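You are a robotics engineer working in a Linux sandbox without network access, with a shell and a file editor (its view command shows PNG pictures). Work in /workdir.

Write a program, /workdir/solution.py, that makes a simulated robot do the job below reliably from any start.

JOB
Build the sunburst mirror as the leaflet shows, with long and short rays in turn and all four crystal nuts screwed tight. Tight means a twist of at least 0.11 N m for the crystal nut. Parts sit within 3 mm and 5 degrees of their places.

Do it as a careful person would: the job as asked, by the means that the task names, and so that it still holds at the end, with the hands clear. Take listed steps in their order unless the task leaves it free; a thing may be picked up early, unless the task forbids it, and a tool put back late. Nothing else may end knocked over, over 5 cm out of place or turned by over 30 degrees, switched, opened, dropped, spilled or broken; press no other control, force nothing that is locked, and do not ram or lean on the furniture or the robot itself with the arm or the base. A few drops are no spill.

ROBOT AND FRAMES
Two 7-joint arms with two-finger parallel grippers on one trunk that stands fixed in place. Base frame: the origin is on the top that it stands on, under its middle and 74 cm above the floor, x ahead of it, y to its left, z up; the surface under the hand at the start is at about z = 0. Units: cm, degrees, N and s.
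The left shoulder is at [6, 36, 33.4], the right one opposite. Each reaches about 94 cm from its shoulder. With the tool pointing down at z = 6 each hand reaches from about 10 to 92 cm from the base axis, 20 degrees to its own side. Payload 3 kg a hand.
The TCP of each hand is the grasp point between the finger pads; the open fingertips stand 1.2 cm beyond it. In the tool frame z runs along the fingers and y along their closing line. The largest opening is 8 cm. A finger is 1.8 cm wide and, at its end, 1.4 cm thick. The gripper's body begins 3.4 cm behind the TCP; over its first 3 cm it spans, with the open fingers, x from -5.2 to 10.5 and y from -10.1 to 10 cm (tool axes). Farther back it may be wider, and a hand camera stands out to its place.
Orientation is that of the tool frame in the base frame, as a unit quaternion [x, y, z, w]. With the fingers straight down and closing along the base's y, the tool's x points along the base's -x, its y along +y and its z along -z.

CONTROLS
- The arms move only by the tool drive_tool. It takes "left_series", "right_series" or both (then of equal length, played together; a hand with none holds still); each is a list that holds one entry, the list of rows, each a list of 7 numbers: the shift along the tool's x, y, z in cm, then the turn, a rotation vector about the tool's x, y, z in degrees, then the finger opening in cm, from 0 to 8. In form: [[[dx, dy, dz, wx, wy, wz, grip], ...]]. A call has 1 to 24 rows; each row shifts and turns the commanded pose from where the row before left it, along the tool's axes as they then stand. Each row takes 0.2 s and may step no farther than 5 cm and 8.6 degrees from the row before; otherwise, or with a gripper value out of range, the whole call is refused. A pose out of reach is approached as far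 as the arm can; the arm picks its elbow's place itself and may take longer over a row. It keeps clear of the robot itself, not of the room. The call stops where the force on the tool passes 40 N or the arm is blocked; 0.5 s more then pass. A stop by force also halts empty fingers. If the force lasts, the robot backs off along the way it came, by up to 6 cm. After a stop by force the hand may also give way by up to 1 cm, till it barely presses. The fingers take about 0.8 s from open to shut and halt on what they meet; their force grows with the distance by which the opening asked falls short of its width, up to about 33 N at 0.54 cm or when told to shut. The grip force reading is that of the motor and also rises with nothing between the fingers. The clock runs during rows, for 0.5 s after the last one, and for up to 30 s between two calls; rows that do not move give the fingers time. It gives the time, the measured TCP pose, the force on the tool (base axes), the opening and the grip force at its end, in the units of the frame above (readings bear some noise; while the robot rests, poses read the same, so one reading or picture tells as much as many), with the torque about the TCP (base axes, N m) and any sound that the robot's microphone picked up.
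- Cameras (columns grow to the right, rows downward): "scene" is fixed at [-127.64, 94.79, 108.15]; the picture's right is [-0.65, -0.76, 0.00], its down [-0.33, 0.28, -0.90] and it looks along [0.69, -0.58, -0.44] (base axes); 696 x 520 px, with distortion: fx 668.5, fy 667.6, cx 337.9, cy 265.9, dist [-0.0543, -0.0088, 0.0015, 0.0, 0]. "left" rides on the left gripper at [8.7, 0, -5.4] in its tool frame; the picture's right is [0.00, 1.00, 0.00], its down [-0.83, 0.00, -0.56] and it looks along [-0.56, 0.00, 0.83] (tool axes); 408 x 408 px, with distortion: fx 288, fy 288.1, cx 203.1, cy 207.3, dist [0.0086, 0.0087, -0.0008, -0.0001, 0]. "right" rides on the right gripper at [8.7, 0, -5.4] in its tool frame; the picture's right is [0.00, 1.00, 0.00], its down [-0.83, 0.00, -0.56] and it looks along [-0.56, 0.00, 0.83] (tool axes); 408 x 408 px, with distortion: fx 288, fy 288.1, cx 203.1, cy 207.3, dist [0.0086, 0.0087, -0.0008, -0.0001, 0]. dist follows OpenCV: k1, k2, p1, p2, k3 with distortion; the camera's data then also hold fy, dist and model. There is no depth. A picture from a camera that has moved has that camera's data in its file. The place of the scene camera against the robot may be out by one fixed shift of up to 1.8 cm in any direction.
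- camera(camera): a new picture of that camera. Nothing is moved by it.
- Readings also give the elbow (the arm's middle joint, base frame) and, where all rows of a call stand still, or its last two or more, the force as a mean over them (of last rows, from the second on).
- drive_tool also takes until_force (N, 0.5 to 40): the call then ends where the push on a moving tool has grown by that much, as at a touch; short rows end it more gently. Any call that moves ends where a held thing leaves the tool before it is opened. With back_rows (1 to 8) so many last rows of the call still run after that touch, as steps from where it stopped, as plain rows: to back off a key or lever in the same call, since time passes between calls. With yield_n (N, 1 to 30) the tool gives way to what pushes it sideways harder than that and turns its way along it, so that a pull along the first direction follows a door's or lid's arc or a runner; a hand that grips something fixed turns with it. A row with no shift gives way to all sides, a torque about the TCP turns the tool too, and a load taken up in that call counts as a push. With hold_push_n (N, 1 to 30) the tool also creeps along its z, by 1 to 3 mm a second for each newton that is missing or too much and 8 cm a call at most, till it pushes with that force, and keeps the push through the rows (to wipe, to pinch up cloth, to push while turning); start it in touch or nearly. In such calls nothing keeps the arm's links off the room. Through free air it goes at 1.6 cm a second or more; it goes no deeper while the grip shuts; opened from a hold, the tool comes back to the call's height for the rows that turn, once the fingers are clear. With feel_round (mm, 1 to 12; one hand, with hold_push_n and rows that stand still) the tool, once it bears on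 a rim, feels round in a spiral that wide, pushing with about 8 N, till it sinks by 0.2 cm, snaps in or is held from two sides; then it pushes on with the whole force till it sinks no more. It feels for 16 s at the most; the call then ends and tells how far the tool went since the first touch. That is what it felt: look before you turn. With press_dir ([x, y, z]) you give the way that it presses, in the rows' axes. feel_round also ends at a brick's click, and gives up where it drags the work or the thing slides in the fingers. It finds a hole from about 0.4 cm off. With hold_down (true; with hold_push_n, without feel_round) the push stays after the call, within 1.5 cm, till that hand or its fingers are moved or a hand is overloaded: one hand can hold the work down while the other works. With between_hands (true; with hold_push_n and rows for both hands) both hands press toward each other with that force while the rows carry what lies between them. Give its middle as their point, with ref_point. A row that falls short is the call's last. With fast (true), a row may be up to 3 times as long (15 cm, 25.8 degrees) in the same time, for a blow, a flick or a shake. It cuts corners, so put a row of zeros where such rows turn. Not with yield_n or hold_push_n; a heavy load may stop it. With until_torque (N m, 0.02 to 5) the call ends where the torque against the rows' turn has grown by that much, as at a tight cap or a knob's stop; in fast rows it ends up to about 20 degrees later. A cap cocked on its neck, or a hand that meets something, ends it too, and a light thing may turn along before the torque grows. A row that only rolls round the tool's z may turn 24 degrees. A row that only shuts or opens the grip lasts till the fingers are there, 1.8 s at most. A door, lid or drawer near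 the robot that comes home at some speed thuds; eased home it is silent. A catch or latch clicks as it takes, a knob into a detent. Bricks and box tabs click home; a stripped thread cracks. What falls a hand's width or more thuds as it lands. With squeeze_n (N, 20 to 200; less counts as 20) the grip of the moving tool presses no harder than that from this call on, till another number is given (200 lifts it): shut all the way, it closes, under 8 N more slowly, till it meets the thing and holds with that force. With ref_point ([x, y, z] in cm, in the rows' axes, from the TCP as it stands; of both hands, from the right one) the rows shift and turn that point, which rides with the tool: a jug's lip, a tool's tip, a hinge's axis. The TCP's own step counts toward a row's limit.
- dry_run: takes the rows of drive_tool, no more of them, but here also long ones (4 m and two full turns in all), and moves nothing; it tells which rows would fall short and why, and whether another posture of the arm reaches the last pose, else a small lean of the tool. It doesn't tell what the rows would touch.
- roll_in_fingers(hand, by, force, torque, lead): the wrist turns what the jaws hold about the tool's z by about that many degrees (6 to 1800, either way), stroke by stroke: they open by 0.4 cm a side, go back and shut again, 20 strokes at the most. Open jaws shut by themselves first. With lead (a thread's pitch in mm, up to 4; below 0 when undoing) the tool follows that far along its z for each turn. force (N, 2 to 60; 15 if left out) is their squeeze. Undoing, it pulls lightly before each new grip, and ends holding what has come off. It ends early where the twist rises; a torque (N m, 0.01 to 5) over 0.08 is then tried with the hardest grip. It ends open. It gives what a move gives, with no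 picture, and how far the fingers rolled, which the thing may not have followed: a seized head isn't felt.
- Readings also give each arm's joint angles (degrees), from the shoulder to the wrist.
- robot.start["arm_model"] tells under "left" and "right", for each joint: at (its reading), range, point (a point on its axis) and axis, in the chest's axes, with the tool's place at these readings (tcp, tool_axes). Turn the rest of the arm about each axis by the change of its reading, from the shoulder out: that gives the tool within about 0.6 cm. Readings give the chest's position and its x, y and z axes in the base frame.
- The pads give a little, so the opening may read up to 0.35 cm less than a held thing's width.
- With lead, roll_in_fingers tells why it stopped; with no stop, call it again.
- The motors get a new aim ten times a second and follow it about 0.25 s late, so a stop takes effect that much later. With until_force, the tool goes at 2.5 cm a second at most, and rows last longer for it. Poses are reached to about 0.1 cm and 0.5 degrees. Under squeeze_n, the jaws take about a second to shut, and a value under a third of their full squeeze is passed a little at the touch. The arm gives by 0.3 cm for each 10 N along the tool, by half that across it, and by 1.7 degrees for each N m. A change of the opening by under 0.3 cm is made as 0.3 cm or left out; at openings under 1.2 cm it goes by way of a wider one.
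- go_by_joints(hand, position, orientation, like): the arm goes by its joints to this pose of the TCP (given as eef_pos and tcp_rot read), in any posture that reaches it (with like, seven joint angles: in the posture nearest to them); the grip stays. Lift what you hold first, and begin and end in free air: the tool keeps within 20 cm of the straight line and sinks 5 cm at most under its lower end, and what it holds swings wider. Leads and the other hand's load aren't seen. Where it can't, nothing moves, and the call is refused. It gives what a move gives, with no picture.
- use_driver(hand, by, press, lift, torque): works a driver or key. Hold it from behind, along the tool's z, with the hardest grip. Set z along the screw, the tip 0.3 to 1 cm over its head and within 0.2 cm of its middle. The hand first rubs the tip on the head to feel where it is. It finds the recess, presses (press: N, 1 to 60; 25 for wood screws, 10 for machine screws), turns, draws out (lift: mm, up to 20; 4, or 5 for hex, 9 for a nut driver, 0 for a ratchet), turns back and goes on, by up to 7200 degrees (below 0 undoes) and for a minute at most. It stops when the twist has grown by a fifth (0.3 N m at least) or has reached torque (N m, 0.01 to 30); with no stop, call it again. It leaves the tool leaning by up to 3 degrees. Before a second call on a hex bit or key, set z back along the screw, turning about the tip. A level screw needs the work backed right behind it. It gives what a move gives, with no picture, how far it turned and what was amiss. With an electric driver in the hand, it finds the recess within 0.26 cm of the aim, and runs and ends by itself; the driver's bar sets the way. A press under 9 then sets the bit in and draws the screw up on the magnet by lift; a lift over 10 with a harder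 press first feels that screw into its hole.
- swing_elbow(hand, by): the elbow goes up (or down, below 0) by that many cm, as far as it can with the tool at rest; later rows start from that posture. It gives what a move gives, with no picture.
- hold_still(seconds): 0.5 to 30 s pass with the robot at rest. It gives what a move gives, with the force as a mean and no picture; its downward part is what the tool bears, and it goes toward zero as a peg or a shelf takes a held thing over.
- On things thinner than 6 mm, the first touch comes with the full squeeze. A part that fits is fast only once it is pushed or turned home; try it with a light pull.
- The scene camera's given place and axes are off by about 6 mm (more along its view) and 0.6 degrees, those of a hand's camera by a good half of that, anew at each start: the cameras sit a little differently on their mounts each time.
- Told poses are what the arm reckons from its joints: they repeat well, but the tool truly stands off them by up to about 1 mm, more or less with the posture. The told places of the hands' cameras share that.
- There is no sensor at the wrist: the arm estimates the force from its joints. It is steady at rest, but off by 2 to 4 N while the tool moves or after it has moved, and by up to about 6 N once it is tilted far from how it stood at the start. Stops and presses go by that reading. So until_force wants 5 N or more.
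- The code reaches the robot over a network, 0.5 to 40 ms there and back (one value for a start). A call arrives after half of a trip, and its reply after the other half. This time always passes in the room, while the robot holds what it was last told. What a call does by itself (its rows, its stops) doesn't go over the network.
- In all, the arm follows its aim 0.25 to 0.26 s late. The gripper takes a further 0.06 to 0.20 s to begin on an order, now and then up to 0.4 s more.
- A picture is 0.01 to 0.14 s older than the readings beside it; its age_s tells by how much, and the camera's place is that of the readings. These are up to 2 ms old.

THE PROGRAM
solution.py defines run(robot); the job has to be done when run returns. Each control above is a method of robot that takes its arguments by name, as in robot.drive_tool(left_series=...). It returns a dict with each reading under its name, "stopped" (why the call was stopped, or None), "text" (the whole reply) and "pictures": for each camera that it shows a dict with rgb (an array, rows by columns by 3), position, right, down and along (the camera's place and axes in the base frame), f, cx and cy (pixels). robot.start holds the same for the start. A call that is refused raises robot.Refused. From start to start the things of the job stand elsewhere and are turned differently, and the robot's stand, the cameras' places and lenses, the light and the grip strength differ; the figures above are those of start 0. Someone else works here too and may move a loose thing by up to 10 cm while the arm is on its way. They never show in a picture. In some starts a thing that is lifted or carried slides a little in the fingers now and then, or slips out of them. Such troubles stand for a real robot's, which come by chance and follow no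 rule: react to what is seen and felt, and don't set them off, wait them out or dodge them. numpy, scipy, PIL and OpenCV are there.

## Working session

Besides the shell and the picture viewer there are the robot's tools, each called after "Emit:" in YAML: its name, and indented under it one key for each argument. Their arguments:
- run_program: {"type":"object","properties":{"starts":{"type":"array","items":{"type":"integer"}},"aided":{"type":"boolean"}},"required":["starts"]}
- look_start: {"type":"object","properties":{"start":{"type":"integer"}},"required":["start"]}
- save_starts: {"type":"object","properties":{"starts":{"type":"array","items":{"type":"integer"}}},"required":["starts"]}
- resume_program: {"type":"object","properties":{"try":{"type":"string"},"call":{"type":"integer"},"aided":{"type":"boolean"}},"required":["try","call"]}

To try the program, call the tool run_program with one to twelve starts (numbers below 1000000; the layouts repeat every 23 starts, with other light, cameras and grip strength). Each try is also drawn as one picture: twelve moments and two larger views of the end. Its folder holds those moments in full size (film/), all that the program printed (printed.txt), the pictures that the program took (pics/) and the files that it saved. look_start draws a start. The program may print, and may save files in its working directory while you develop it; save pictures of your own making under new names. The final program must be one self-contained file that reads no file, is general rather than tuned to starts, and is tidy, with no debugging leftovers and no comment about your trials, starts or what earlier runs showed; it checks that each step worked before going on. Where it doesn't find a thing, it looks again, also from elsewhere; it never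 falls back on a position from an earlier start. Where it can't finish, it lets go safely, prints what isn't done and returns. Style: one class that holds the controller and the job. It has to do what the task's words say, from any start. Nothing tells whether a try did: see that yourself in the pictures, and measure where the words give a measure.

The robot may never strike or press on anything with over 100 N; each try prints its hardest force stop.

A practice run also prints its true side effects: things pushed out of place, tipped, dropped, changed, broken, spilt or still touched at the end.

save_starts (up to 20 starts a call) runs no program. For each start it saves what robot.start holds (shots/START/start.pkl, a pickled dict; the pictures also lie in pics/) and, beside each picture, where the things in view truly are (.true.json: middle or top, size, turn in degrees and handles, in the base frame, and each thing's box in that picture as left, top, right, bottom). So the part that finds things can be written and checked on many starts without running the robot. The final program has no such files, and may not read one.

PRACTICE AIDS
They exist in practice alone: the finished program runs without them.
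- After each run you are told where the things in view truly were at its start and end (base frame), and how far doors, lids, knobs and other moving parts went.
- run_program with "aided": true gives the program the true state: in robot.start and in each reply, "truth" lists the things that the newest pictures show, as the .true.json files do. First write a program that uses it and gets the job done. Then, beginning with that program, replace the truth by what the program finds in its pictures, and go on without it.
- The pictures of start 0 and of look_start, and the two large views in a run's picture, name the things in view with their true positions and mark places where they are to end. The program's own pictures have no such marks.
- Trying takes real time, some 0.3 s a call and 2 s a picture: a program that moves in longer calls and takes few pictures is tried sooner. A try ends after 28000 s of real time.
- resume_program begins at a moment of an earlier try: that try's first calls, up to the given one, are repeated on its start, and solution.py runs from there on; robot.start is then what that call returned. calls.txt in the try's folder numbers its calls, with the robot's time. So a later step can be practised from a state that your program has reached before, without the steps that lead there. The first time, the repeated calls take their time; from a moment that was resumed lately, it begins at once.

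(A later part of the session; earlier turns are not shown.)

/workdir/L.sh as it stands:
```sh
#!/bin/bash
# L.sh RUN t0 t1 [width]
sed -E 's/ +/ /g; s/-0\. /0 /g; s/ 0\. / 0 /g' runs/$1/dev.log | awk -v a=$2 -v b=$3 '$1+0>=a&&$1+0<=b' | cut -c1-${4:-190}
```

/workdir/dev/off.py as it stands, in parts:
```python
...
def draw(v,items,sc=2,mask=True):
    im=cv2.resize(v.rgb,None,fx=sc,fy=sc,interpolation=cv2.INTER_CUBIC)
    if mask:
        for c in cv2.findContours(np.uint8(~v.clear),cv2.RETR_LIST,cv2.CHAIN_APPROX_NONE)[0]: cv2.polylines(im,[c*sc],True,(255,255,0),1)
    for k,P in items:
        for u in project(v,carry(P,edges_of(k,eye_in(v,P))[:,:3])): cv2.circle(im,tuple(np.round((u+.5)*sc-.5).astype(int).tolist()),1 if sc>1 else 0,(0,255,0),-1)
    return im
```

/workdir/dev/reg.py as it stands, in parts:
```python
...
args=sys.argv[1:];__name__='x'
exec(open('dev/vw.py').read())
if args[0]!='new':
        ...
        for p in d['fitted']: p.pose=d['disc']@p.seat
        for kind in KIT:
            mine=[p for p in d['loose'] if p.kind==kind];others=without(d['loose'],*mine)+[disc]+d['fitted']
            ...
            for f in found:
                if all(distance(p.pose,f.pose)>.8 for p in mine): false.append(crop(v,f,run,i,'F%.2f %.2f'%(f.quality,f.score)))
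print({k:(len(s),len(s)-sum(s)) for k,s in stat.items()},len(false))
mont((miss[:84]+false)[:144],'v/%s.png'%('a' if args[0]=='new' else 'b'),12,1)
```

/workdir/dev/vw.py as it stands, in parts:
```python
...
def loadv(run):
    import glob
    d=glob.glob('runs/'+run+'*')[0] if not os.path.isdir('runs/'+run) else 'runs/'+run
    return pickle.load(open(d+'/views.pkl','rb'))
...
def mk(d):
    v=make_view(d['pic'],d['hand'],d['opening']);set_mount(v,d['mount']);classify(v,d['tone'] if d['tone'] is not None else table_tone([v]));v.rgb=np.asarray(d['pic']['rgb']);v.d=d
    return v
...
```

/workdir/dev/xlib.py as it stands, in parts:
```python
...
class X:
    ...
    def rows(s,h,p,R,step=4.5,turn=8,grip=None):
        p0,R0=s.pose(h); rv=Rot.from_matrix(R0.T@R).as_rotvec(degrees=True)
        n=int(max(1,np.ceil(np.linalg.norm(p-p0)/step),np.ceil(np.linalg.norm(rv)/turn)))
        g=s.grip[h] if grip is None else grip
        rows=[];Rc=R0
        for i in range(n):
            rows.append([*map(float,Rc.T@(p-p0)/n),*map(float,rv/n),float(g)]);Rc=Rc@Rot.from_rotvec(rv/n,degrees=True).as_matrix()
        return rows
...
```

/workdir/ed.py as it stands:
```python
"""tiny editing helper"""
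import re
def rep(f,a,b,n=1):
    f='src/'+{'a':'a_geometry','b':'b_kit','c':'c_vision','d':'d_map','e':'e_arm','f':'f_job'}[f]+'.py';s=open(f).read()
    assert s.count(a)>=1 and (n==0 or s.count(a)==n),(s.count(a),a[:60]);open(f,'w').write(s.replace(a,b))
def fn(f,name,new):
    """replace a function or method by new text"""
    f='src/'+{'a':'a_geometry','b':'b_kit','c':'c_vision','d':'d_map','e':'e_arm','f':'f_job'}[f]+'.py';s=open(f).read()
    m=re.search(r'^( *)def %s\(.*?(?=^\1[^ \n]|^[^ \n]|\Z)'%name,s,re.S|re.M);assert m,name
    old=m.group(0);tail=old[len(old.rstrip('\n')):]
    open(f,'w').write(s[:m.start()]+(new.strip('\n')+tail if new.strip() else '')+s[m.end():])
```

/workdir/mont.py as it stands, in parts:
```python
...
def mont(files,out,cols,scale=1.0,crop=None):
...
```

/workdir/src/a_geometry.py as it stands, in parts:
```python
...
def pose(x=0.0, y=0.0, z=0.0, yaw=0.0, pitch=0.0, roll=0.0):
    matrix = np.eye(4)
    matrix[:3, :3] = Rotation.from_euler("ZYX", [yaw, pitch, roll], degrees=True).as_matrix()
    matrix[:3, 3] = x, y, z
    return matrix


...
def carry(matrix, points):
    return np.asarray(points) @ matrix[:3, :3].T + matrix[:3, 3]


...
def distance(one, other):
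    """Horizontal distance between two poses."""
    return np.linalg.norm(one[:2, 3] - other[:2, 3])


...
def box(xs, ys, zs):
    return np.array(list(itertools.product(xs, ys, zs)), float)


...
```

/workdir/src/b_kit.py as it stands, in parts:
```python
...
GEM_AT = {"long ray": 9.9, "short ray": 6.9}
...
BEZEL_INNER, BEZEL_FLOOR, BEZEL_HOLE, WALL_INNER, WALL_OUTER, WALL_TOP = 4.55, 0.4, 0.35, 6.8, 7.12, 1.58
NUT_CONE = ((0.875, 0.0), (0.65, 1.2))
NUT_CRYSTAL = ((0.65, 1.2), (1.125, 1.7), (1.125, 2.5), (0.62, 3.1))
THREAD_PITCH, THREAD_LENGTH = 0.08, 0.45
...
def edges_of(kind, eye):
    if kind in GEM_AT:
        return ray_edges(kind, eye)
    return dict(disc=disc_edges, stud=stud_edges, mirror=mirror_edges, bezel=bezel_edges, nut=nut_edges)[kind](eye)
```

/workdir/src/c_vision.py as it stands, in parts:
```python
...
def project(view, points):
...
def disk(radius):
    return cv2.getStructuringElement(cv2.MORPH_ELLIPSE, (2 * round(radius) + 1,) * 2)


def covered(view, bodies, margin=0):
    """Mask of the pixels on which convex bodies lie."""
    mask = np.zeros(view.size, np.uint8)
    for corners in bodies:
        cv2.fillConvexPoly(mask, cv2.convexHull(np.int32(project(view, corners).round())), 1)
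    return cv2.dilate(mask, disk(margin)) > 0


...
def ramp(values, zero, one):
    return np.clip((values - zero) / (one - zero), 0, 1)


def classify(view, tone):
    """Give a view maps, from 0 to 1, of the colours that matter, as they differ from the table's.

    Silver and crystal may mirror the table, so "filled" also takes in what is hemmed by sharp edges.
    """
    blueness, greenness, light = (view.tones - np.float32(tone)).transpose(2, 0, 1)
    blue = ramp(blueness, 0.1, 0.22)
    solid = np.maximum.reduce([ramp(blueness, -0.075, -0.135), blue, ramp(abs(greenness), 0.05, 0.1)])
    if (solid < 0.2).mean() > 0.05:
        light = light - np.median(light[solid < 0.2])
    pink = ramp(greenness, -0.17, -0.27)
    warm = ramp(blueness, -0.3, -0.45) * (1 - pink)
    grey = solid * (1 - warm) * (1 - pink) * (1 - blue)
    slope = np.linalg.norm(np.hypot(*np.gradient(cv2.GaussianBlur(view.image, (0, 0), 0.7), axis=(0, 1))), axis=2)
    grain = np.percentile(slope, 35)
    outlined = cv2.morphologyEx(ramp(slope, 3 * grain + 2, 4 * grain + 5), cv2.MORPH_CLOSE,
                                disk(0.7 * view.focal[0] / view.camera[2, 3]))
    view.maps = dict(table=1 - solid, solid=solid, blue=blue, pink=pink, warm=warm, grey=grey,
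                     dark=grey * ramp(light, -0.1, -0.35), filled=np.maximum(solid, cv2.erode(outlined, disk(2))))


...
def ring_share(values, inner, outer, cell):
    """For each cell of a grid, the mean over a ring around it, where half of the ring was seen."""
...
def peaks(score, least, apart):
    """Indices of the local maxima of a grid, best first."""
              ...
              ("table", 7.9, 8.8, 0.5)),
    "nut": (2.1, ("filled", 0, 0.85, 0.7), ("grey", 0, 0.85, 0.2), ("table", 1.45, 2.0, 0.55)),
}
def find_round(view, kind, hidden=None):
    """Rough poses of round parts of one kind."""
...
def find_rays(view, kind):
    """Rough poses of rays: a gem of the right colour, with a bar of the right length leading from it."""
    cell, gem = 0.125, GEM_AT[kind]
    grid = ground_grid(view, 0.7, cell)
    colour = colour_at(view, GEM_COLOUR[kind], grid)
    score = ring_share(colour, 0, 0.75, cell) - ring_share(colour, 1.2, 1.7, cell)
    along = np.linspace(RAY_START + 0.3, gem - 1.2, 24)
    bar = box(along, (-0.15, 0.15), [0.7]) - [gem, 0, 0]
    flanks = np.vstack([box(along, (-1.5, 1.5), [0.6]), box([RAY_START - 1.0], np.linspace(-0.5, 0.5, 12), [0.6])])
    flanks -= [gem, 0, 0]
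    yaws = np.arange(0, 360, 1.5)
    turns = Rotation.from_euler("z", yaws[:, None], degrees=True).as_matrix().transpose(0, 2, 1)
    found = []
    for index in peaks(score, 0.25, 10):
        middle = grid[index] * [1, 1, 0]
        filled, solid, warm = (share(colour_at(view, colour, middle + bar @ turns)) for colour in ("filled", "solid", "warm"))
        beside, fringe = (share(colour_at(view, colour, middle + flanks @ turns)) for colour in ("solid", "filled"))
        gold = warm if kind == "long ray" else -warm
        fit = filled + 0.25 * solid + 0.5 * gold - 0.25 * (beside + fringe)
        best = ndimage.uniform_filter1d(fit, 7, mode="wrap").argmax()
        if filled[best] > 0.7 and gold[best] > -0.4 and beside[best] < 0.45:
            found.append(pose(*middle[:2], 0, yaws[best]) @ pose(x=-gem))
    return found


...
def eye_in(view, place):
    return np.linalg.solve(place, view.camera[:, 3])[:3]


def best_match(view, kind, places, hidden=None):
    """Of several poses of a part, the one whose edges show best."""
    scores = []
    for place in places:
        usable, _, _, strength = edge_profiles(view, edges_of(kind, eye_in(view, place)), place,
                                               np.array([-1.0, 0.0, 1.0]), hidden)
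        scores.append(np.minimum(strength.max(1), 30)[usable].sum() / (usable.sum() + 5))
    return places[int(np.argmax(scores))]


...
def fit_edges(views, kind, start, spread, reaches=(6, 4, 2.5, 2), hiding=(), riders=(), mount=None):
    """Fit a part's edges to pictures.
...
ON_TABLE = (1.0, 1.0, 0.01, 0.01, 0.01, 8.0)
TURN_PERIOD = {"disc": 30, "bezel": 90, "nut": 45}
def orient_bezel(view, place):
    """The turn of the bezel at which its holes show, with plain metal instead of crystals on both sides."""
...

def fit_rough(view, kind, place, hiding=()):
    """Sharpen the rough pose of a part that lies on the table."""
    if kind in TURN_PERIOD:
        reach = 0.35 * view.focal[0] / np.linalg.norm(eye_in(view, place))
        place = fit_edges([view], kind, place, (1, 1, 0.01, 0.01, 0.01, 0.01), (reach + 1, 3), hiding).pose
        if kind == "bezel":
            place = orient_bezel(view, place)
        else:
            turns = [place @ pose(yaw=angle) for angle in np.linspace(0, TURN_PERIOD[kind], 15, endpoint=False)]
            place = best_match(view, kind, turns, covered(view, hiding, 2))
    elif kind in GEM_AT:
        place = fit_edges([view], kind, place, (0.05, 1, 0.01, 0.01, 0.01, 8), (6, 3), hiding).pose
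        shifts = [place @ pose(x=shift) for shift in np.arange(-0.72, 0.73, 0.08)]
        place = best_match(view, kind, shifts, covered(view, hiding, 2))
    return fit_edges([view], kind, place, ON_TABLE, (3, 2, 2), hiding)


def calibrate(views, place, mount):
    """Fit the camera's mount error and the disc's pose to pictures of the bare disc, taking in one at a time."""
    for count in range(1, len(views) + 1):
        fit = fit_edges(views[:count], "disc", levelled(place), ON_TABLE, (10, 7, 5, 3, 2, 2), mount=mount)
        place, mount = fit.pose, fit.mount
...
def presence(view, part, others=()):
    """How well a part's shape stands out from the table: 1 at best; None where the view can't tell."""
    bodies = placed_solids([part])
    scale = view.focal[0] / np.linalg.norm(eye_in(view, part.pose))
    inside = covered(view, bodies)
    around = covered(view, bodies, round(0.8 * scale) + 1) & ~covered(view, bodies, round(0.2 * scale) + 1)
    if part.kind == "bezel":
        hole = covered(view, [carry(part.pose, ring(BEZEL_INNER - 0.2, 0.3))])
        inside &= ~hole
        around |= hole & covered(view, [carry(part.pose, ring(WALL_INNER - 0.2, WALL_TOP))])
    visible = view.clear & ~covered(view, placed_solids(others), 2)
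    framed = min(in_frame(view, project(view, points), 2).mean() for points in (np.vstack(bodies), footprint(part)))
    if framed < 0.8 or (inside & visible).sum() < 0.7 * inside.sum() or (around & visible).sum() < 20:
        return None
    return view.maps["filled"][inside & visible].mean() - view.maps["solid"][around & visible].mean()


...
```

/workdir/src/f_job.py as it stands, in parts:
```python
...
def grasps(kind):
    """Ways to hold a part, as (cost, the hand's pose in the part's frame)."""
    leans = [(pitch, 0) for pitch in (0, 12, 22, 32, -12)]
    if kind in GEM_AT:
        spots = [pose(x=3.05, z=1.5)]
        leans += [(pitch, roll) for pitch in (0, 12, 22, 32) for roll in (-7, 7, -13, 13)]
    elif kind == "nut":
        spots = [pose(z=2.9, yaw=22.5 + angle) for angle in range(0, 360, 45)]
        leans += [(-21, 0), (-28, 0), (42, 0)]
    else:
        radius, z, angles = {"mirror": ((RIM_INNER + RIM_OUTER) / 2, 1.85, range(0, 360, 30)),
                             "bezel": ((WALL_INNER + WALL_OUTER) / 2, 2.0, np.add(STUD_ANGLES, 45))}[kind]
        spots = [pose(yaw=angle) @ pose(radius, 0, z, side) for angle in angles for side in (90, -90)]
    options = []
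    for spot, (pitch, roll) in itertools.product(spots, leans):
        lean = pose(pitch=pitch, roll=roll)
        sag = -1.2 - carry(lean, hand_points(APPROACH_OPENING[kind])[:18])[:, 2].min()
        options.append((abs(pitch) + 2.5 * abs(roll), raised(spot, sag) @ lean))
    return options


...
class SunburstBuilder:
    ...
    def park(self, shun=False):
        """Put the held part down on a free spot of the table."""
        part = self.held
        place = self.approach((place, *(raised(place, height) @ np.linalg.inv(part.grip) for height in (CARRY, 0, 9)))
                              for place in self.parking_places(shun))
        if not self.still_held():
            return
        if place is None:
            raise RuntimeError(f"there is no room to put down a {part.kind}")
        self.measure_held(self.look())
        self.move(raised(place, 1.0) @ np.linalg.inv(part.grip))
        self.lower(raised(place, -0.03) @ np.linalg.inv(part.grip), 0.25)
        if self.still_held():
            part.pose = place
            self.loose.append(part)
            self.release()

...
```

```bash
cd /workdir && cat > dev/nutv.py <<'E'
import sys
args=sys.argv[1:];__name__='x'
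exec(open('dev/vw.py').read())
ims=[]
for run in args[1:]:
    V=loadv(run);n=0
    for i,d in enumerate(V):
        fs=[f for f in d['fits'] if f[0]=='nut' and f[3]==args[0]]
        if not fs: continue
        n+=1
        if n%2==0 and args[0]=='measure_held' or n>6: continue
        v=mk(d);k,Pp,q,w=max(fs,key=lambda f:f[2])
        c=project(v,carry(Pp,[0,0,1.5])).astype(int);h=int(2.6*v.focal[0]/np.linalg.norm(eye_in(v,Pp)))
        pad=np.pad(v.rgb,((h,h),(h,h),(0,0)));a=cv2.resize(pad[c[1]:c[1]+2*h,c[0]:c[0]+2*h],(240,240),interpolation=cv2.INTER_CUBIC)
        for u in project(v,carry(Pp,edges_of(k,eye_in(v,Pp))[:,:3])): cv2.circle(a,tuple(np.round((u+.5-c+h)*120/h-.5).astype(int).tolist()),0,(0,255,0),-1)
        cv2.putText(a,'%s:%d q%.2f'%(run[-2:],i,q),(2,14),0,.5,(255,255,0));ims.append(a)
mont(ims[:30],'v/a.png',6,1)
E
python dev/nutv.py fit_rough 016_start24 016_start27 016_start29 016_start30 016_start31 016_start35 016_start43 016_start44
```

```text
(no output)
```

View /workdir/v/a.png

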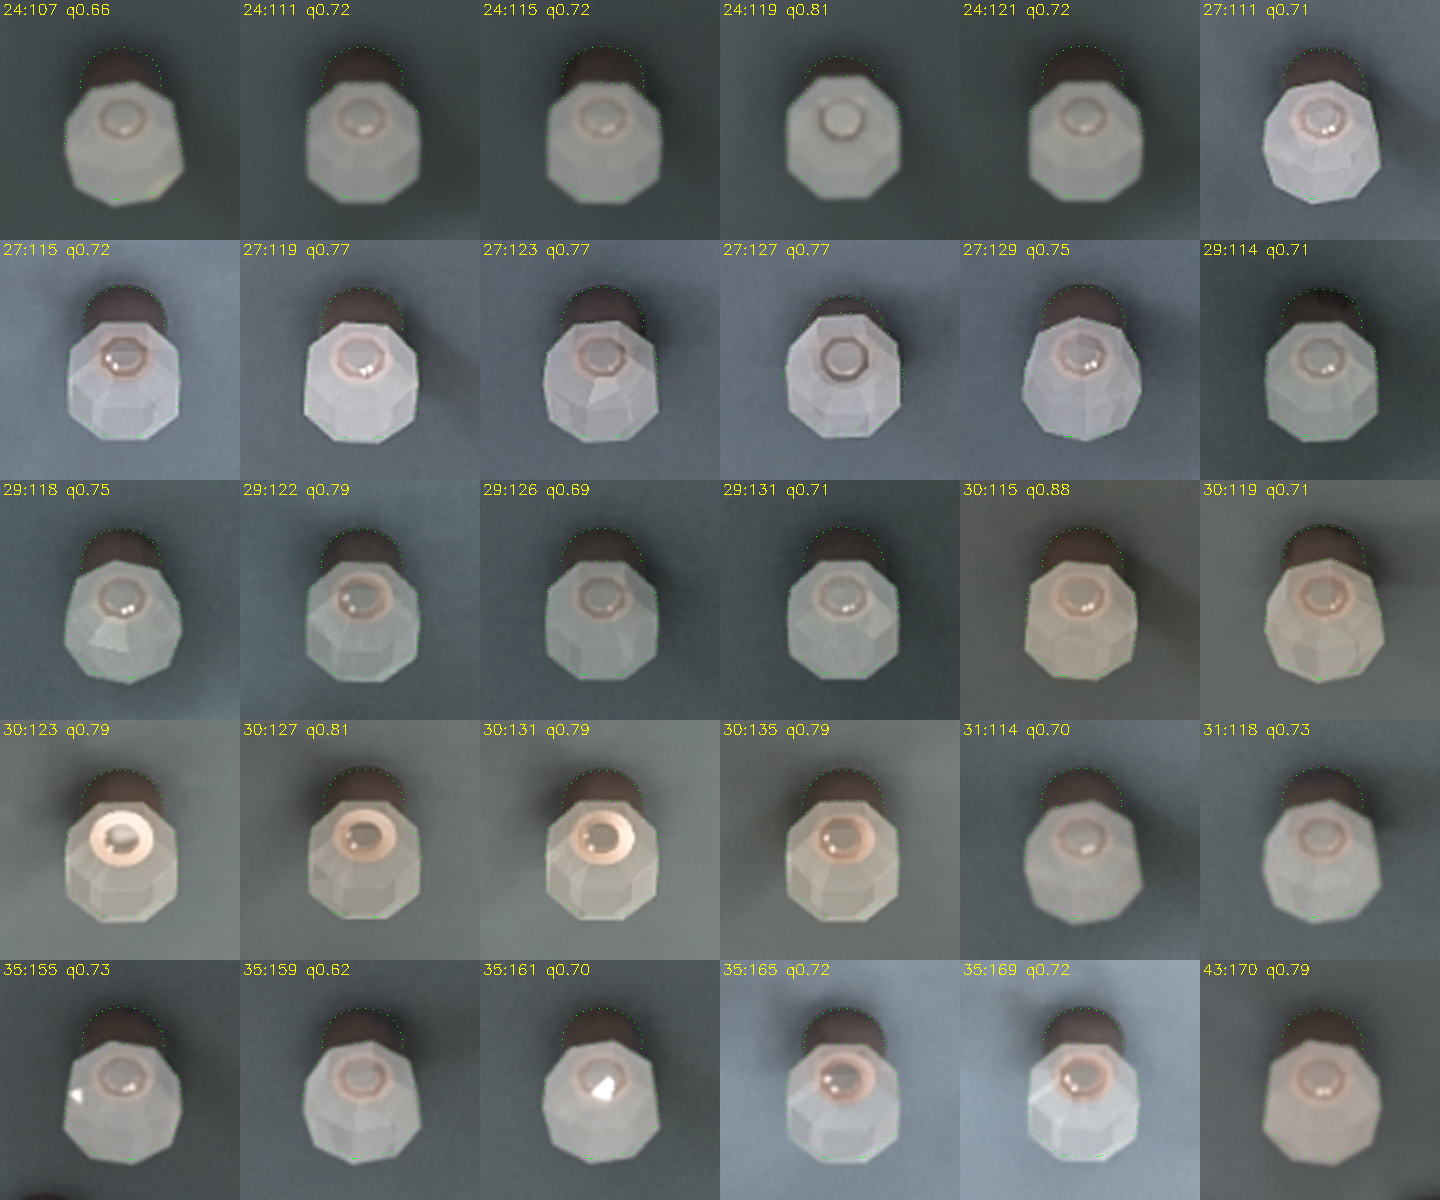

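```bash
cd /workdir && cat > /tmp/t.py <<'E'
import sys
sys.path.insert(0,'.')
__name__='x'
exec(open('dev/vw.py').read())
S=[]
for run in '016_start24 016_start27 016_start29 016_start30 016_start31 016_start35 016_start43 016_start44'.split():
    V=loadv(run);n={}
    for i,d in enumerate(V):
        for who in ('fit_rough','measure_held'):
            fs=[f for f in d['fits'] if f[0]=='nut' and f[3]==who and f[2]>.6]
            if fs and n.get(who,0)<2:
                n[who]=n.get(who,0)+1;S.append((mk(d),max(fs,key=lambda f:f[2])[1],who))
def ev(p):
    global NUT_CONE,NUT_CRYSTAL
    NUT_CONE=((p[0],0.),(p[1],1.2));NUT_CRYSTAL=((.65,1.2),(p[2],p[3]),(p[2],p[4]),(p[5],p[6]))
    q=[fit_edges([v],'nut',T,ON_TABLE if w=='fit_rough' else (.3,.3,.06,1,1,2),(4,2)).quality for v,T,w in S]
    return np.mean(q),np.mean([a for a,s in zip(q,S) if s[2]=='fit_rough']),min(q)
p=np.array([.875,.65,1.125,1.7,2.5,.62,3.1]);best=ev(p);print(len(S),best)
for step in (.06,.03):
  for it in range(2):
    for k in range(6):
        for s in (step,-step):
            while True:
                r=p.copy();r[k]+=s*(.4 if k==2 else 1);e=ev(r)
                if e[0]>best[0]+.002: p,best=r,e
                else: break
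  print(p,np.round(best,2))
E
export OMP_NUM_THREADS=1 OPENBLAS_NUM_THREADS=1; time python /tmp/t.py; python dev/nutv.py measure_held 016_start24 016_start27 016_start30 016_start31 016_start35 016_start43 016_start44
```

```text
32 (np.float64(0.7695988424189615), np.float64(0.7187875287176274), np.float64(0.609375))
[0.94 0.59 1.17 1.7  2.5  0.62 3.1 ] [0.91 0.96 0.75]
[0.94 0.59 1.17 1.67 2.5  0.62 3.1 ] [0.92 0.97 0.75]
real	0m14.007s
user	0m12.695s
sys	0m1.054s
```

View /workdir/v/a.png

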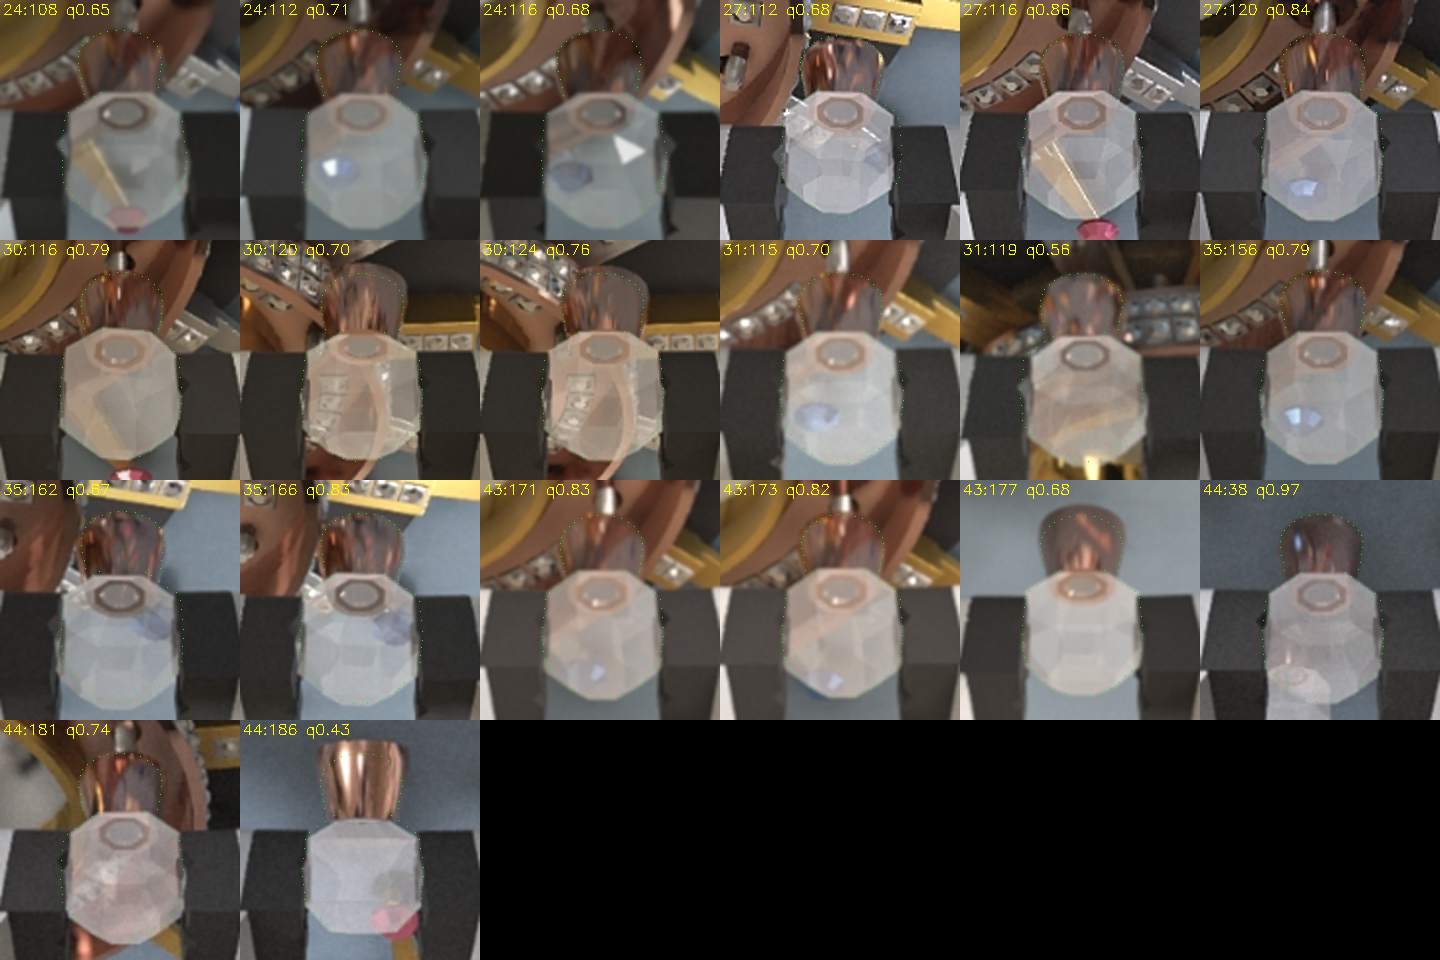

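```bash
cd /workdir && cat > /tmp/e.py <<'E'
import sys;sys.path.insert(0,'.')
from ed import *
rep('b','NUT_CONE = ((0.875, 0.0), (0.65, 1.2))','NUT_CONE = ((0.94, 0.0), (0.6, 1.2))')
rep('b','((0.65, 1.2), (1.125, 1.7), (1.125, 2.5), (0.62, 3.1))','((0.65, 1.2), (1.17, 1.68), (1.17, 2.5), (0.62, 3.1))')
rep('c','''("table", 1.45, 2.0, 0.55)),''','''("table", 1.45, 2.0, 0.55),
            ("bare", 1.6, 2.2, 0.5)),''')
rep('c','''    view.maps = dict(table=1 - solid, solid=solid, blue=blue, pink=pink, warm=warm, grey=grey,
                     dark=grey * ramp(light, -0.1, -0.35), filled=np.maximum(solid, cv2.erode(outlined, disk(2))))
''','''    filled = np.maximum(solid, cv2.erode(outlined, disk(2)))
    view.maps = dict(table=1 - solid, solid=solid, bare=1 - filled, filled=filled, blue=blue, pink=pink, warm=warm,
                     grey=grey, dark=grey * ramp(light, -0.1, -0.35))
''')
E
python /tmp/e.py; export OMP_NUM_THREADS=1 OPENBLAS_NUM_THREADS=1; sed -i "s/if all(distance(p.pose,f.pose)>.8 for p in mine): false/if all(distance(p.pose,f.pose)>.8 for p in mine) and (kind not in GEM_AT or f.quality<.93): false/" dev/reg.py; time python dev/reg.py new 016
```

```text
{'long ray': (196, 8), 'short ray': (267, 3), 'nut': (168, 21), 'mirror': (37, 0), 'bezel': (31, 0)} 9
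real	3m40.396s
user	3m40.158s
sys	0m3.489s
```

View /workdir/v/a.png

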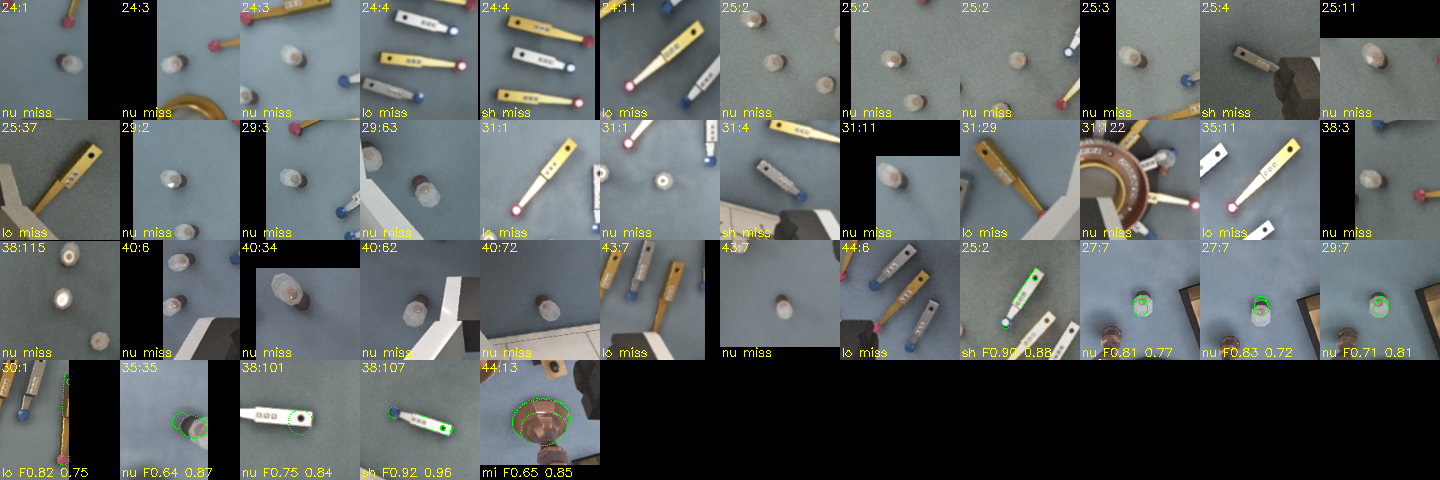

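```bash
cd /workdir && cat > /tmp/e.py <<'E'
import sys;sys.path.insert(0,'.')
from ed import *
rep('c','''score = ring_share(colour, 0, 0.75, cell) - ring''','''score = ring_share(colour, 0.35, 0.8, cell) - ring''')
rep('c','''for index in peaks(score, 0.25, 10):''','''for index in peaks(score, 0.2, 10):''')
rep('c','''    if kind in TURN_PERIOD:
        reach =''','''    if kind == "nut":
        shifts = box(np.linspace(-0.9, 0.9, 9), np.linspace(-0.9, 0.9, 9), [0])
        place = best_match(view, kind, [place @ pose(*shift) for shift in shifts], covered(view, hiding, 2))
    if kind in TURN_PERIOD:
        reach =''')
rep('c','''("table", 1.45, 2.0, 0.55),
            ("bare", 1.6, 2.2, 0.5)),''','''("table", 1.45, 2.0, 0.55),
            ("bare", 1.7, 2.5, 0.45)),''')
E
python /tmp/e.py; export OMP_NUM_THREADS=1 OPENBLAS_NUM_THREADS=1; sed -i "s/for kind in KIT:/for kind in (args[2].split(',') if args[2:] else KIT):/; s/'a' if args\[0\]=='new' else 'b'/args[3] if args[3:] else 'a'/" dev/reg.py; (python dev/reg.py new 016 "long ray,short ray" b &) ; time python dev/reg.py new 016 nut
```

```text
{'long ray': (196, 5), 'short ray': (267, 2)} 3
{'nut': (168, 9)} 6
real	2m43.090s
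user	2m40.907s
sys	0m1.998s
```

View /workdir/v/a.png

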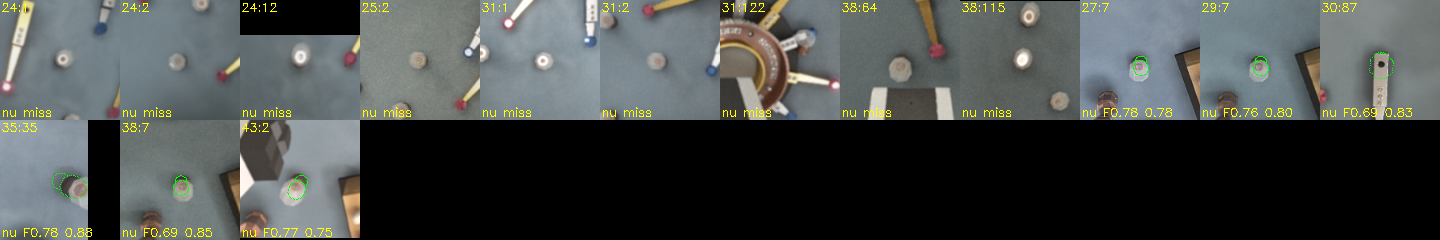

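```bash
cd /workdir && cat > /tmp/t.py <<'E'
import sys
sys.path.insert(0,'.')
__name__='x'
exec(open('dev/vw.py').read())
for run,idx in (('016_start24',(1,2,12)),('016_start25',(2,)),('016_start31',(1,2)),('016_start38',(64,115))):
  V=loadv(run)
  for i in idx:
    d=V[i];first=next(d for d in V if d['loose'])
    if d['disc'] is None or not d['loose']: d=dict(d,tone=first['tone'],mount=first['mount'],loose=first['loose'])
    v=mk(d);R=find_round(v,'nut');out=[]
    for n in d['loose']:
        if n.kind!='nut' or presence(v,n) is None: continue
        c=[p for p in R if distance(p,n.pose)<1.2]
        if c:
            f=fit_rough(v,'nut',c[0]);out.append('pr%.2f q%.2f d%.2f'%(presence(v,SimpleNamespace(kind='nut',pose=c[0])) or 0,f.quality,distance(f.pose,n.pose)))
        else: out.append('none')
    print(run,i,out)
E
python /tmp/t.py
```

```text
016_start24 1 ['pr0.85 q0.86 d0.14', 'pr0.81 q0.93 d0.26', 'pr0.91 q0.69 d0.16', 'pr0.94 q0.57 d0.53']
016_start24 2 ['pr0.78 q0.93 d0.11', 'pr0.94 q0.89 d0.22', 'pr0.84 q0.68 d0.33', 'pr0.91 q0.62 d0.12']
016_start24 12 ['pr0.94 q1.00 d0.01', 'pr0.94 q0.96 d0.13', 'pr0.96 q0.63 d0.64']
016_start25 2 ['pr0.70 q0.93 d0.09', 'pr0.69 q0.88 d0.10', 'pr0.78 q0.96 d0.01', 'pr0.73 q0.71 d0.14']
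016_start31 1 ['pr0.85 q0.96 d0.04', 'pr0.92 q0.83 d0.08', 'pr0.89 q0.90 d0.02', 'pr0.91 q0.60 d0.02']
016_start31 2 ['pr0.88 q1.00 d0.05', 'pr0.88 q0.98 d0.04', 'pr0.87 q0.61 d0.13']
016_start38 64 ['pr0.92 q0.99 d0.21', 'pr0.88 q1.00 d0.17', 'pr0.80 q0.90 d0.12']
016_start38 115 ['pr0.94 q0.94 d0.08', 'pr0.97 q0.53 d0.16', 'pr0.91 q0.72 d0.58']
```

```bash
cd /workdir && cat > /tmp/e.py <<'E'
import sys;sys.path.insert(0,'.')
from ed import *
fn('c','fit_rough','''
def fit_rough(view, kind, place, hiding=()):
    """Sharpen the rough pose of a part that lies on the table."""
    hidden, scale, reaches = covered(view, hiding, 2), pixels_per_cm(view, place), (3, 2, 2)
    if kind == "nut":
        shifts = box(np.linspace(-0.9, 0.9, 10), np.linspace(-0.9, 0.9, 10), [0])
        place = best_match(view, kind, [place @ pose(*shift) for shift in shifts], hidden)
        reaches = (max(1.2, 0.15 * scale), 1.5, 1.5)
    elif kind in GEM_AT:
        place = fit_edges([view], kind, place, (0.05, 1, 0.01, 0.01, 0.01, 8), (6, 3), hiding).pose
        place = best_match(view, kind, [place @ pose(x=shift) for shift in np.arange(-0.72, 0.73, 0.08)], hidden)
    if kind not in GEM_AT:
        first = reaches[:2] if kind == "nut" else (0.35 * scale + 1, 3)
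        place = fit_edges([view], kind, place, (1, 1, 0.01, 0.01, 0.01, 0.01), first, hiding).pose
    if kind == "bezel":
        place = orient_bezel(view, place)
    elif kind in TURN_PERIOD:
        turns = [place @ pose(yaw=angle) for angle in np.linspace(0, TURN_PERIOD[kind], 15, endpoint=False)]
        place = best_match(view, kind, turns, hidden)
    return fit_edges([view], kind, place, ON_TABLE, reaches, hiding)
''')
rep('c','''def best_match(''','''def pixels_per_cm(view, place):
    return view.focal[0] / np.linalg.norm(eye_in(view, place))


def best_match(''')
rep('c','''    scale = view.focal[0] / np.linalg.norm(eye_in(view, part.pose))
''','''    scale = pixels_per_cm(view, part.pose)
''')
rep('c','np.minimum(strength.max(1), 30)[usable]','np.minimum(strength.max(1), 12 if kind == "nut" else 30)[usable]')
E
python /tmp/e.py; python /tmp/t.py
```

```text
016_start24 1 ['pr0.85 q0.89 d0.15', 'pr0.81 q0.98 d0.26', 'pr0.91 q0.72 d0.18', 'pr0.94 q0.76 d0.25']
016_start24 2 ['pr0.78 q0.40 d0.64', 'pr0.94 q0.89 d0.22', 'pr0.84 q0.84 d0.17', 'pr0.91 q0.60 d0.10']
016_start24 12 ['pr0.94 q1.00 d0.01', 'pr0.94 q0.98 d0.13', 'pr0.96 q0.55 d0.20']
016_start25 2 ['pr0.70 q0.98 d0.09', 'pr0.69 q0.88 d0.10', 'pr0.78 q0.98 d0.02', 'pr0.73 q0.84 d0.17']
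016_start31 1 ['pr0.85 q0.96 d0.05', 'pr0.92 q0.92 d0.08', 'pr0.89 q0.88 d0.00', 'pr0.91 q0.57 d0.01']
016_start31 2 ['pr0.88 q0.98 d0.06', 'pr0.88 q0.98 d0.05', 'pr0.87 q0.73 d0.08']
016_start38 64 ['pr0.92 q0.99 d0.22', 'pr0.88 q1.00 d0.17', 'pr0.80 q0.95 d0.11']
016_start38 115 ['pr0.94 q0.92 d0.08', 'pr0.97 q0.50 d0.15', 'pr0.91 q0.68 d0.09']
```

```bash
cd /workdir && python - <<'E'
import re,glob
import numpy as np
for f in sorted(glob.glob('runs/016*/dev.log')):
    out=[];prev=None;rows=[]
    for l in open(f):
        m=re.match(r'\s*([\d.]+)\s+\.(\d+) (\w+) +(\d*) ?\(([-\d.]+),([-\d.]+),([-\d.]+) y([-\d.]+) t([\d.]+)\) w([\d.]+).* q \[([^\]]*)\]',l)
        if m:
            q=list(map(int,m[11].split()));rows.append((float(m[1]),m[3],float(m[5]),float(m[6]),float(m[7]),float(m[10]),q))
    by=-36 if np.median([r[3] for r in rows[20:]])<5 and not f.split('/')[1][-2:] in('39','40','43','44') else 36
    for a,b in zip(rows,rows[1:]):
        if abs(b[6][1])>70>=abs(a[6][1]) and b[0]>70:
            pol=lambda r:'r%d b%d z%d'%(np.hypot(r[2]-6,r[3]-by),np.degrees(np.arctan2(r[3]-by,r[2]-6)),r[4])
            out.append('t%d w%.1f %s q%s -> %s q%s'%(b[0],b[5],pol(a),a[6][:2],pol(b),b[6][:2]))
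    print(f[5:16]);[print('   ',o) for o in out[:6]]
E
```

```text
016_start24
    t357 w2.4 r48 b45 z7 q[21, 3] -> r34 b63 z7 q[24, -71]
    t517 w1.3 r36 b6 z10 q[-1, -4] -> r48 b38 z3 q[-55, -117]
    t1154 w1.9 r36 b-7 z11 q[-5, -16] -> r43 b39 z10 q[-20, -120]
016_start25
    t629 w2.4 r84 b-67 z10 q[-3, -40] -> r95 b-84 z10 q[-13, -74]
    t669 w1.3 r87 b-66 z15 q[-12, 7] -> r59 b-58 z7 q[-15, -126]
    t790 w2.4 r58 b-43 z7 q[24, -14] -> r99 b-70 z7 q[-19, -122]
016_start27
    t321 w2.4 r36 b-8 z10 q[13, -62] -> r36 b-72 z10 q[31, -73]
    t1138 w3.5 r49 b36 z10 q[14, -13] -> r32 b-87 z8 q[2, -83]
    t1152 w3.4 r34 b-86 z8 q[9, -61] -> r33 b-85 z8 q[0, -72]
016_start29
    t578 w1.3 r35 b38 z10 q[-1, 15] -> r46 b41 z3 q[-50, -120]
    t1256 w1.9 r44 b-66 z5 q[20, -19] -> r57 b43 z6 q[-41, 135]
016_start30
016_start31
016_start35
016_start38
    t277 w2.4 r47 b60 z7 q[18, -7] -> r29 b-41 z7 q[-8, -84]
    t501 w2.4 r43 b62 z7 q[18, -35] -> r27 b-67 z7 q[-16, -101]
016_start39
016_start40
016_start43
    t386 w0.0 r38 b33 z7 q[12, 36] -> r31 b-79 z8 q[23, 84]
    t392 w0.0 r33 b-69 z2 q[33, 56] -> r32 b-67 z8 q[20, 86]
016_start44
    t386 w0.0 r44 b-69 z7 q[15, 23] -> r34 b-78 z8 q[24, 71]
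    t393 w0.0 r33 b-70 z2 q[29, 42] -> r32 b-66 z8 q[27, 74]
    t932 w1.4 r47 b-47 z7 q[26, 42] -> r36 b2 z10 q[5, 104]
    t1455 w3.4 r36 b-56 z8 q[8, 61] -> r41 b-56 z20 q[15, 76]
```

```bash
cd /workdir && cat sinks.py; python sinks.py 016_start35 016_start43 016_start44 2>&1 | cut -c1-260 | head -24; ./L.sh 016_start35 283 302 150
```

```text
import sys,re,glob
for r in sys.argv[1:]:
    L=[re.sub(' +',' ',l.strip()) for l in open(f'runs/{r}/dev.log')];out=[];v=None;k=None
    for i,l in enumerate(L):
        if ' look v' in l: v=l.split()[-1]
        if ' add ' in l: k=l.split()[2][0]
        if re.match(r'[\d.]+ sink ',l):
            v0=v;m=re.search(r'\(([-\d.]+),([-\d.]+),([-\d.]+) y([-\d.]+) t([-\d.]+)',L[i+1])
            res=next(x for x in L[i:] if '<sink' in x)
            out.append(k if 'True' in res else '[%s %s z%s t%d]'%(k,v0,m[3],float(m[5])))
    print(r,''.join(out))
016_start35 [l v43 z2.66 t0]l[l v49 z3.15 t0][l v50 z3.19 t1][l v51 z3.20 t1]lllllssssssmbn
016_start43 llllllsssss[s v109 z3.08 t11][s v110 z3.14 t12][s v111 z3.12 t12][s v116 z3.29 t0]smbn
016_start44 [l v41 z2.47 t1][l v42 z2.46 t1]lll[l v60 z3.23 t32][l v61 z3.40 t32][l v62 z3.35 t33]lllsss[s v114 z2.99 t12][s v115 z3.00 t12][s v116 z2.95 t12][s v120 z2.78 t0][s v122 z2.76 t0][s v123 z2.80 t0][s v127 z2.76 t0][s v128 z2.76 t0][s v129 z2.76 t0]
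 284.6 .184 drive 7 (35.92,-61.14,1.49 y-89.6 t0.1) w2.42 F [0.4, 2.3, 0.6] T -0.05 q [ 28 -34 148 2] 
 285.7 .185 drive 2 (35.94,-61.12,1.49 y-89.5 t0.2) w1.33 F [0.5, 1.8, 1.1] T -0.04 q [ 28 -33 148 2] 
 286.8 .186 drive 3 (35.95,-61.08,3.68 y-89.5 t0.2) w1.33 F [-0.1, 1.4, -2.1] T -0.12 q [ 24 -39 151 8] 
 286.8 put_in
 288.3 .187 swing (35.94,-61.10,3.68 y-89.5 t0.3) w1.33 F [-0.1, -0.3, 0.0] T -0.14 q [ 18 -14 154 30] | right hand out of reach, approached as far as
 292.8 .188 drive 19 (54.09,-3.28,3.66 y-0.3 t0.5) w1.33 F [-0.5, 0.3, -0.8] T -0.1 q [ 34 3 119 38] 
 292.8 line_up (3.90,-6.75,0.59 y-60.0 t0.0) 1.8100000000000005 0.4
 292.8 look v48
 292.8 measure_held v48
 292.8 fit long ray q0.62 n40 d [ 0.17 0.04 0.02 -0.01 0.39 -0.19] (51.18,-3.23,2.18 y-0.5 t0.5) 
 292.8 fit disc q0.95 n98 d [ 0.03 0.01 -0.01 0.04 0.02 -0.16] (43.10,-3.14,-0.01 y59.5 t0.0) 
 294.0 .190 drive 3 (51.31,-3.22,3.59 y-0.3 t0.3) w1.33 F [2.0, 0.6, -0.3] T -0.04 q [ 32 3 124 39] 
 294.0 line_up (2.65,-4.59,0.59 y-60.0 t0.0) 1.45 0.12
 294.0 look v49
 294.0 measure_held v49
 294.0 fit long ray q0.70 n40 d [-0.02 -0.01 0.02 0.01 0.41 -0.06] (48.38,-3.16,2.14 y-0.6 t0.9) 
 294.0 fit disc q1.00 n99 d [0. 0 0.01 0.04 0.02 0.07] (43.10,-3.14,0.01 y59.6 t0.0) 
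 294.0 sink (2.65,-4.59,0.59 y-60.0 t0.0)
 295.7 .192 drive 11 (51.32,-3.19,3.15 y-0.5 t0.3) w1.33 F [-0.1, 1.8, 2.0] T -0.01 q [ 33 3 124 39] stopped in row 5 (right hand): the force on the t
 295.7 <sink False cpu0
 296.6 .193 drive 2 (51.32,-3.22,3.49 y0.1 t1.0) w1.33 F [-0.5, 0.5, -0.9] T -0.12 q [ 32 2 124 39] 
 296.6 line_up (2.65,-4.59,0.59 y-60.0 t0.0) 1.45 0.12
 296.6 look v50
 296.6 measure_held v50
 296.6 fit long ray q0.79 n42 d [ 0.03 -0.02 0.02 0.02 0.58 0.01] (48.44,-3.21,2.00 y-0.1 t0.4) 
 296.6 fit disc q0.99 n92 d [-0.02 -0.01 0.02 0.04 0.01 0 ] (43.09,-3.16,0.02 y59.6 t0.0) 
 296.6 sink (2.65,-4.59,0.59 y-60.0 t0.0)
 298.1 .195 drive 10 (51.31,-3.24,3.19 y0.1 t1.0) w1.33 F [-0.2, 0.2, 1.5] T -0.04 q [ 32 2 124 39] stopped in row 4 (right hand): the force on the to
 298.1 <sink False cpu0
 299.0 .196 drive 2 (51.26,-3.17,3.57 y-0.5 t1.4) w1.33 F [1.2, 1.3, -0.3] T -0.07 q [ 32 2 124 40] 
 299.0 line_up (2.65,-4.59,0.59 y-60.0 t0.0) 1.45 0.12
 299.0 look v51
 299.0 measure_held v51
 299.0 fit long ray q0.76 n42 d [-0.07 -0.02 0.02 0.01 0.47 0.3 ] (48.31,-3.16,2.08 y-0.4 t0.5) 
 299.0 fit disc q0.96 n93 d [-0.01 0.01 0 0.04 0.02 -0.03] (43.08,-3.16,0.00 y59.5 t0.0) 
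 299.0 sink (2.65,-4.59,0.59 y-60.0 t0.0)
 300.4 .198 drive 11 (51.26,-3.22,3.20 y-0.5 t1.4) w1.33 F [2.1, 1.4, 0.9] T -0.02 q [ 32 2 124 40] stopped in row 4 (right hand): the force on the to
 300.4 <sink False cpu0
 301.3 .199 drive 2 (51.37,-3.24,3.94 y-0.3 t1.7) w1.33 F [-0.2, 0.9, 0.2] T 0.08 q [ 31 2 125 40] 
```

```bash
cd /workdir && cat > dev/zoom.py <<'E'
"""zoom.py RUN idx..: crop round the held part with the fits drawn"""
import sys
args=sys.argv[1:];__name__='x'
exec(open('dev/vw.py').read())
ims=[]
for a in args:
    run,idx=a.split(':');V=loadv(run)
    for i in map(int,idx.split(',')):
        v=mk(V[i]);im=draw(v,[(k,T) for k,T,q,w in V[i]['fits']],3,False)[250:1050,212:1012].copy()
        cv2.putText(im,'%s:%d'%(run[-2:],i),(8,24),0,.8,(255,0,0),2);ims.append(im)
mont(ims,'v/a.png',2 if len(ims)<=4 else 3,.9 if len(ims)<=4 else .62)
E
python dev/zoom.py 016_start35:49,43 016_start43:109,116
```

```text
(no output)
```

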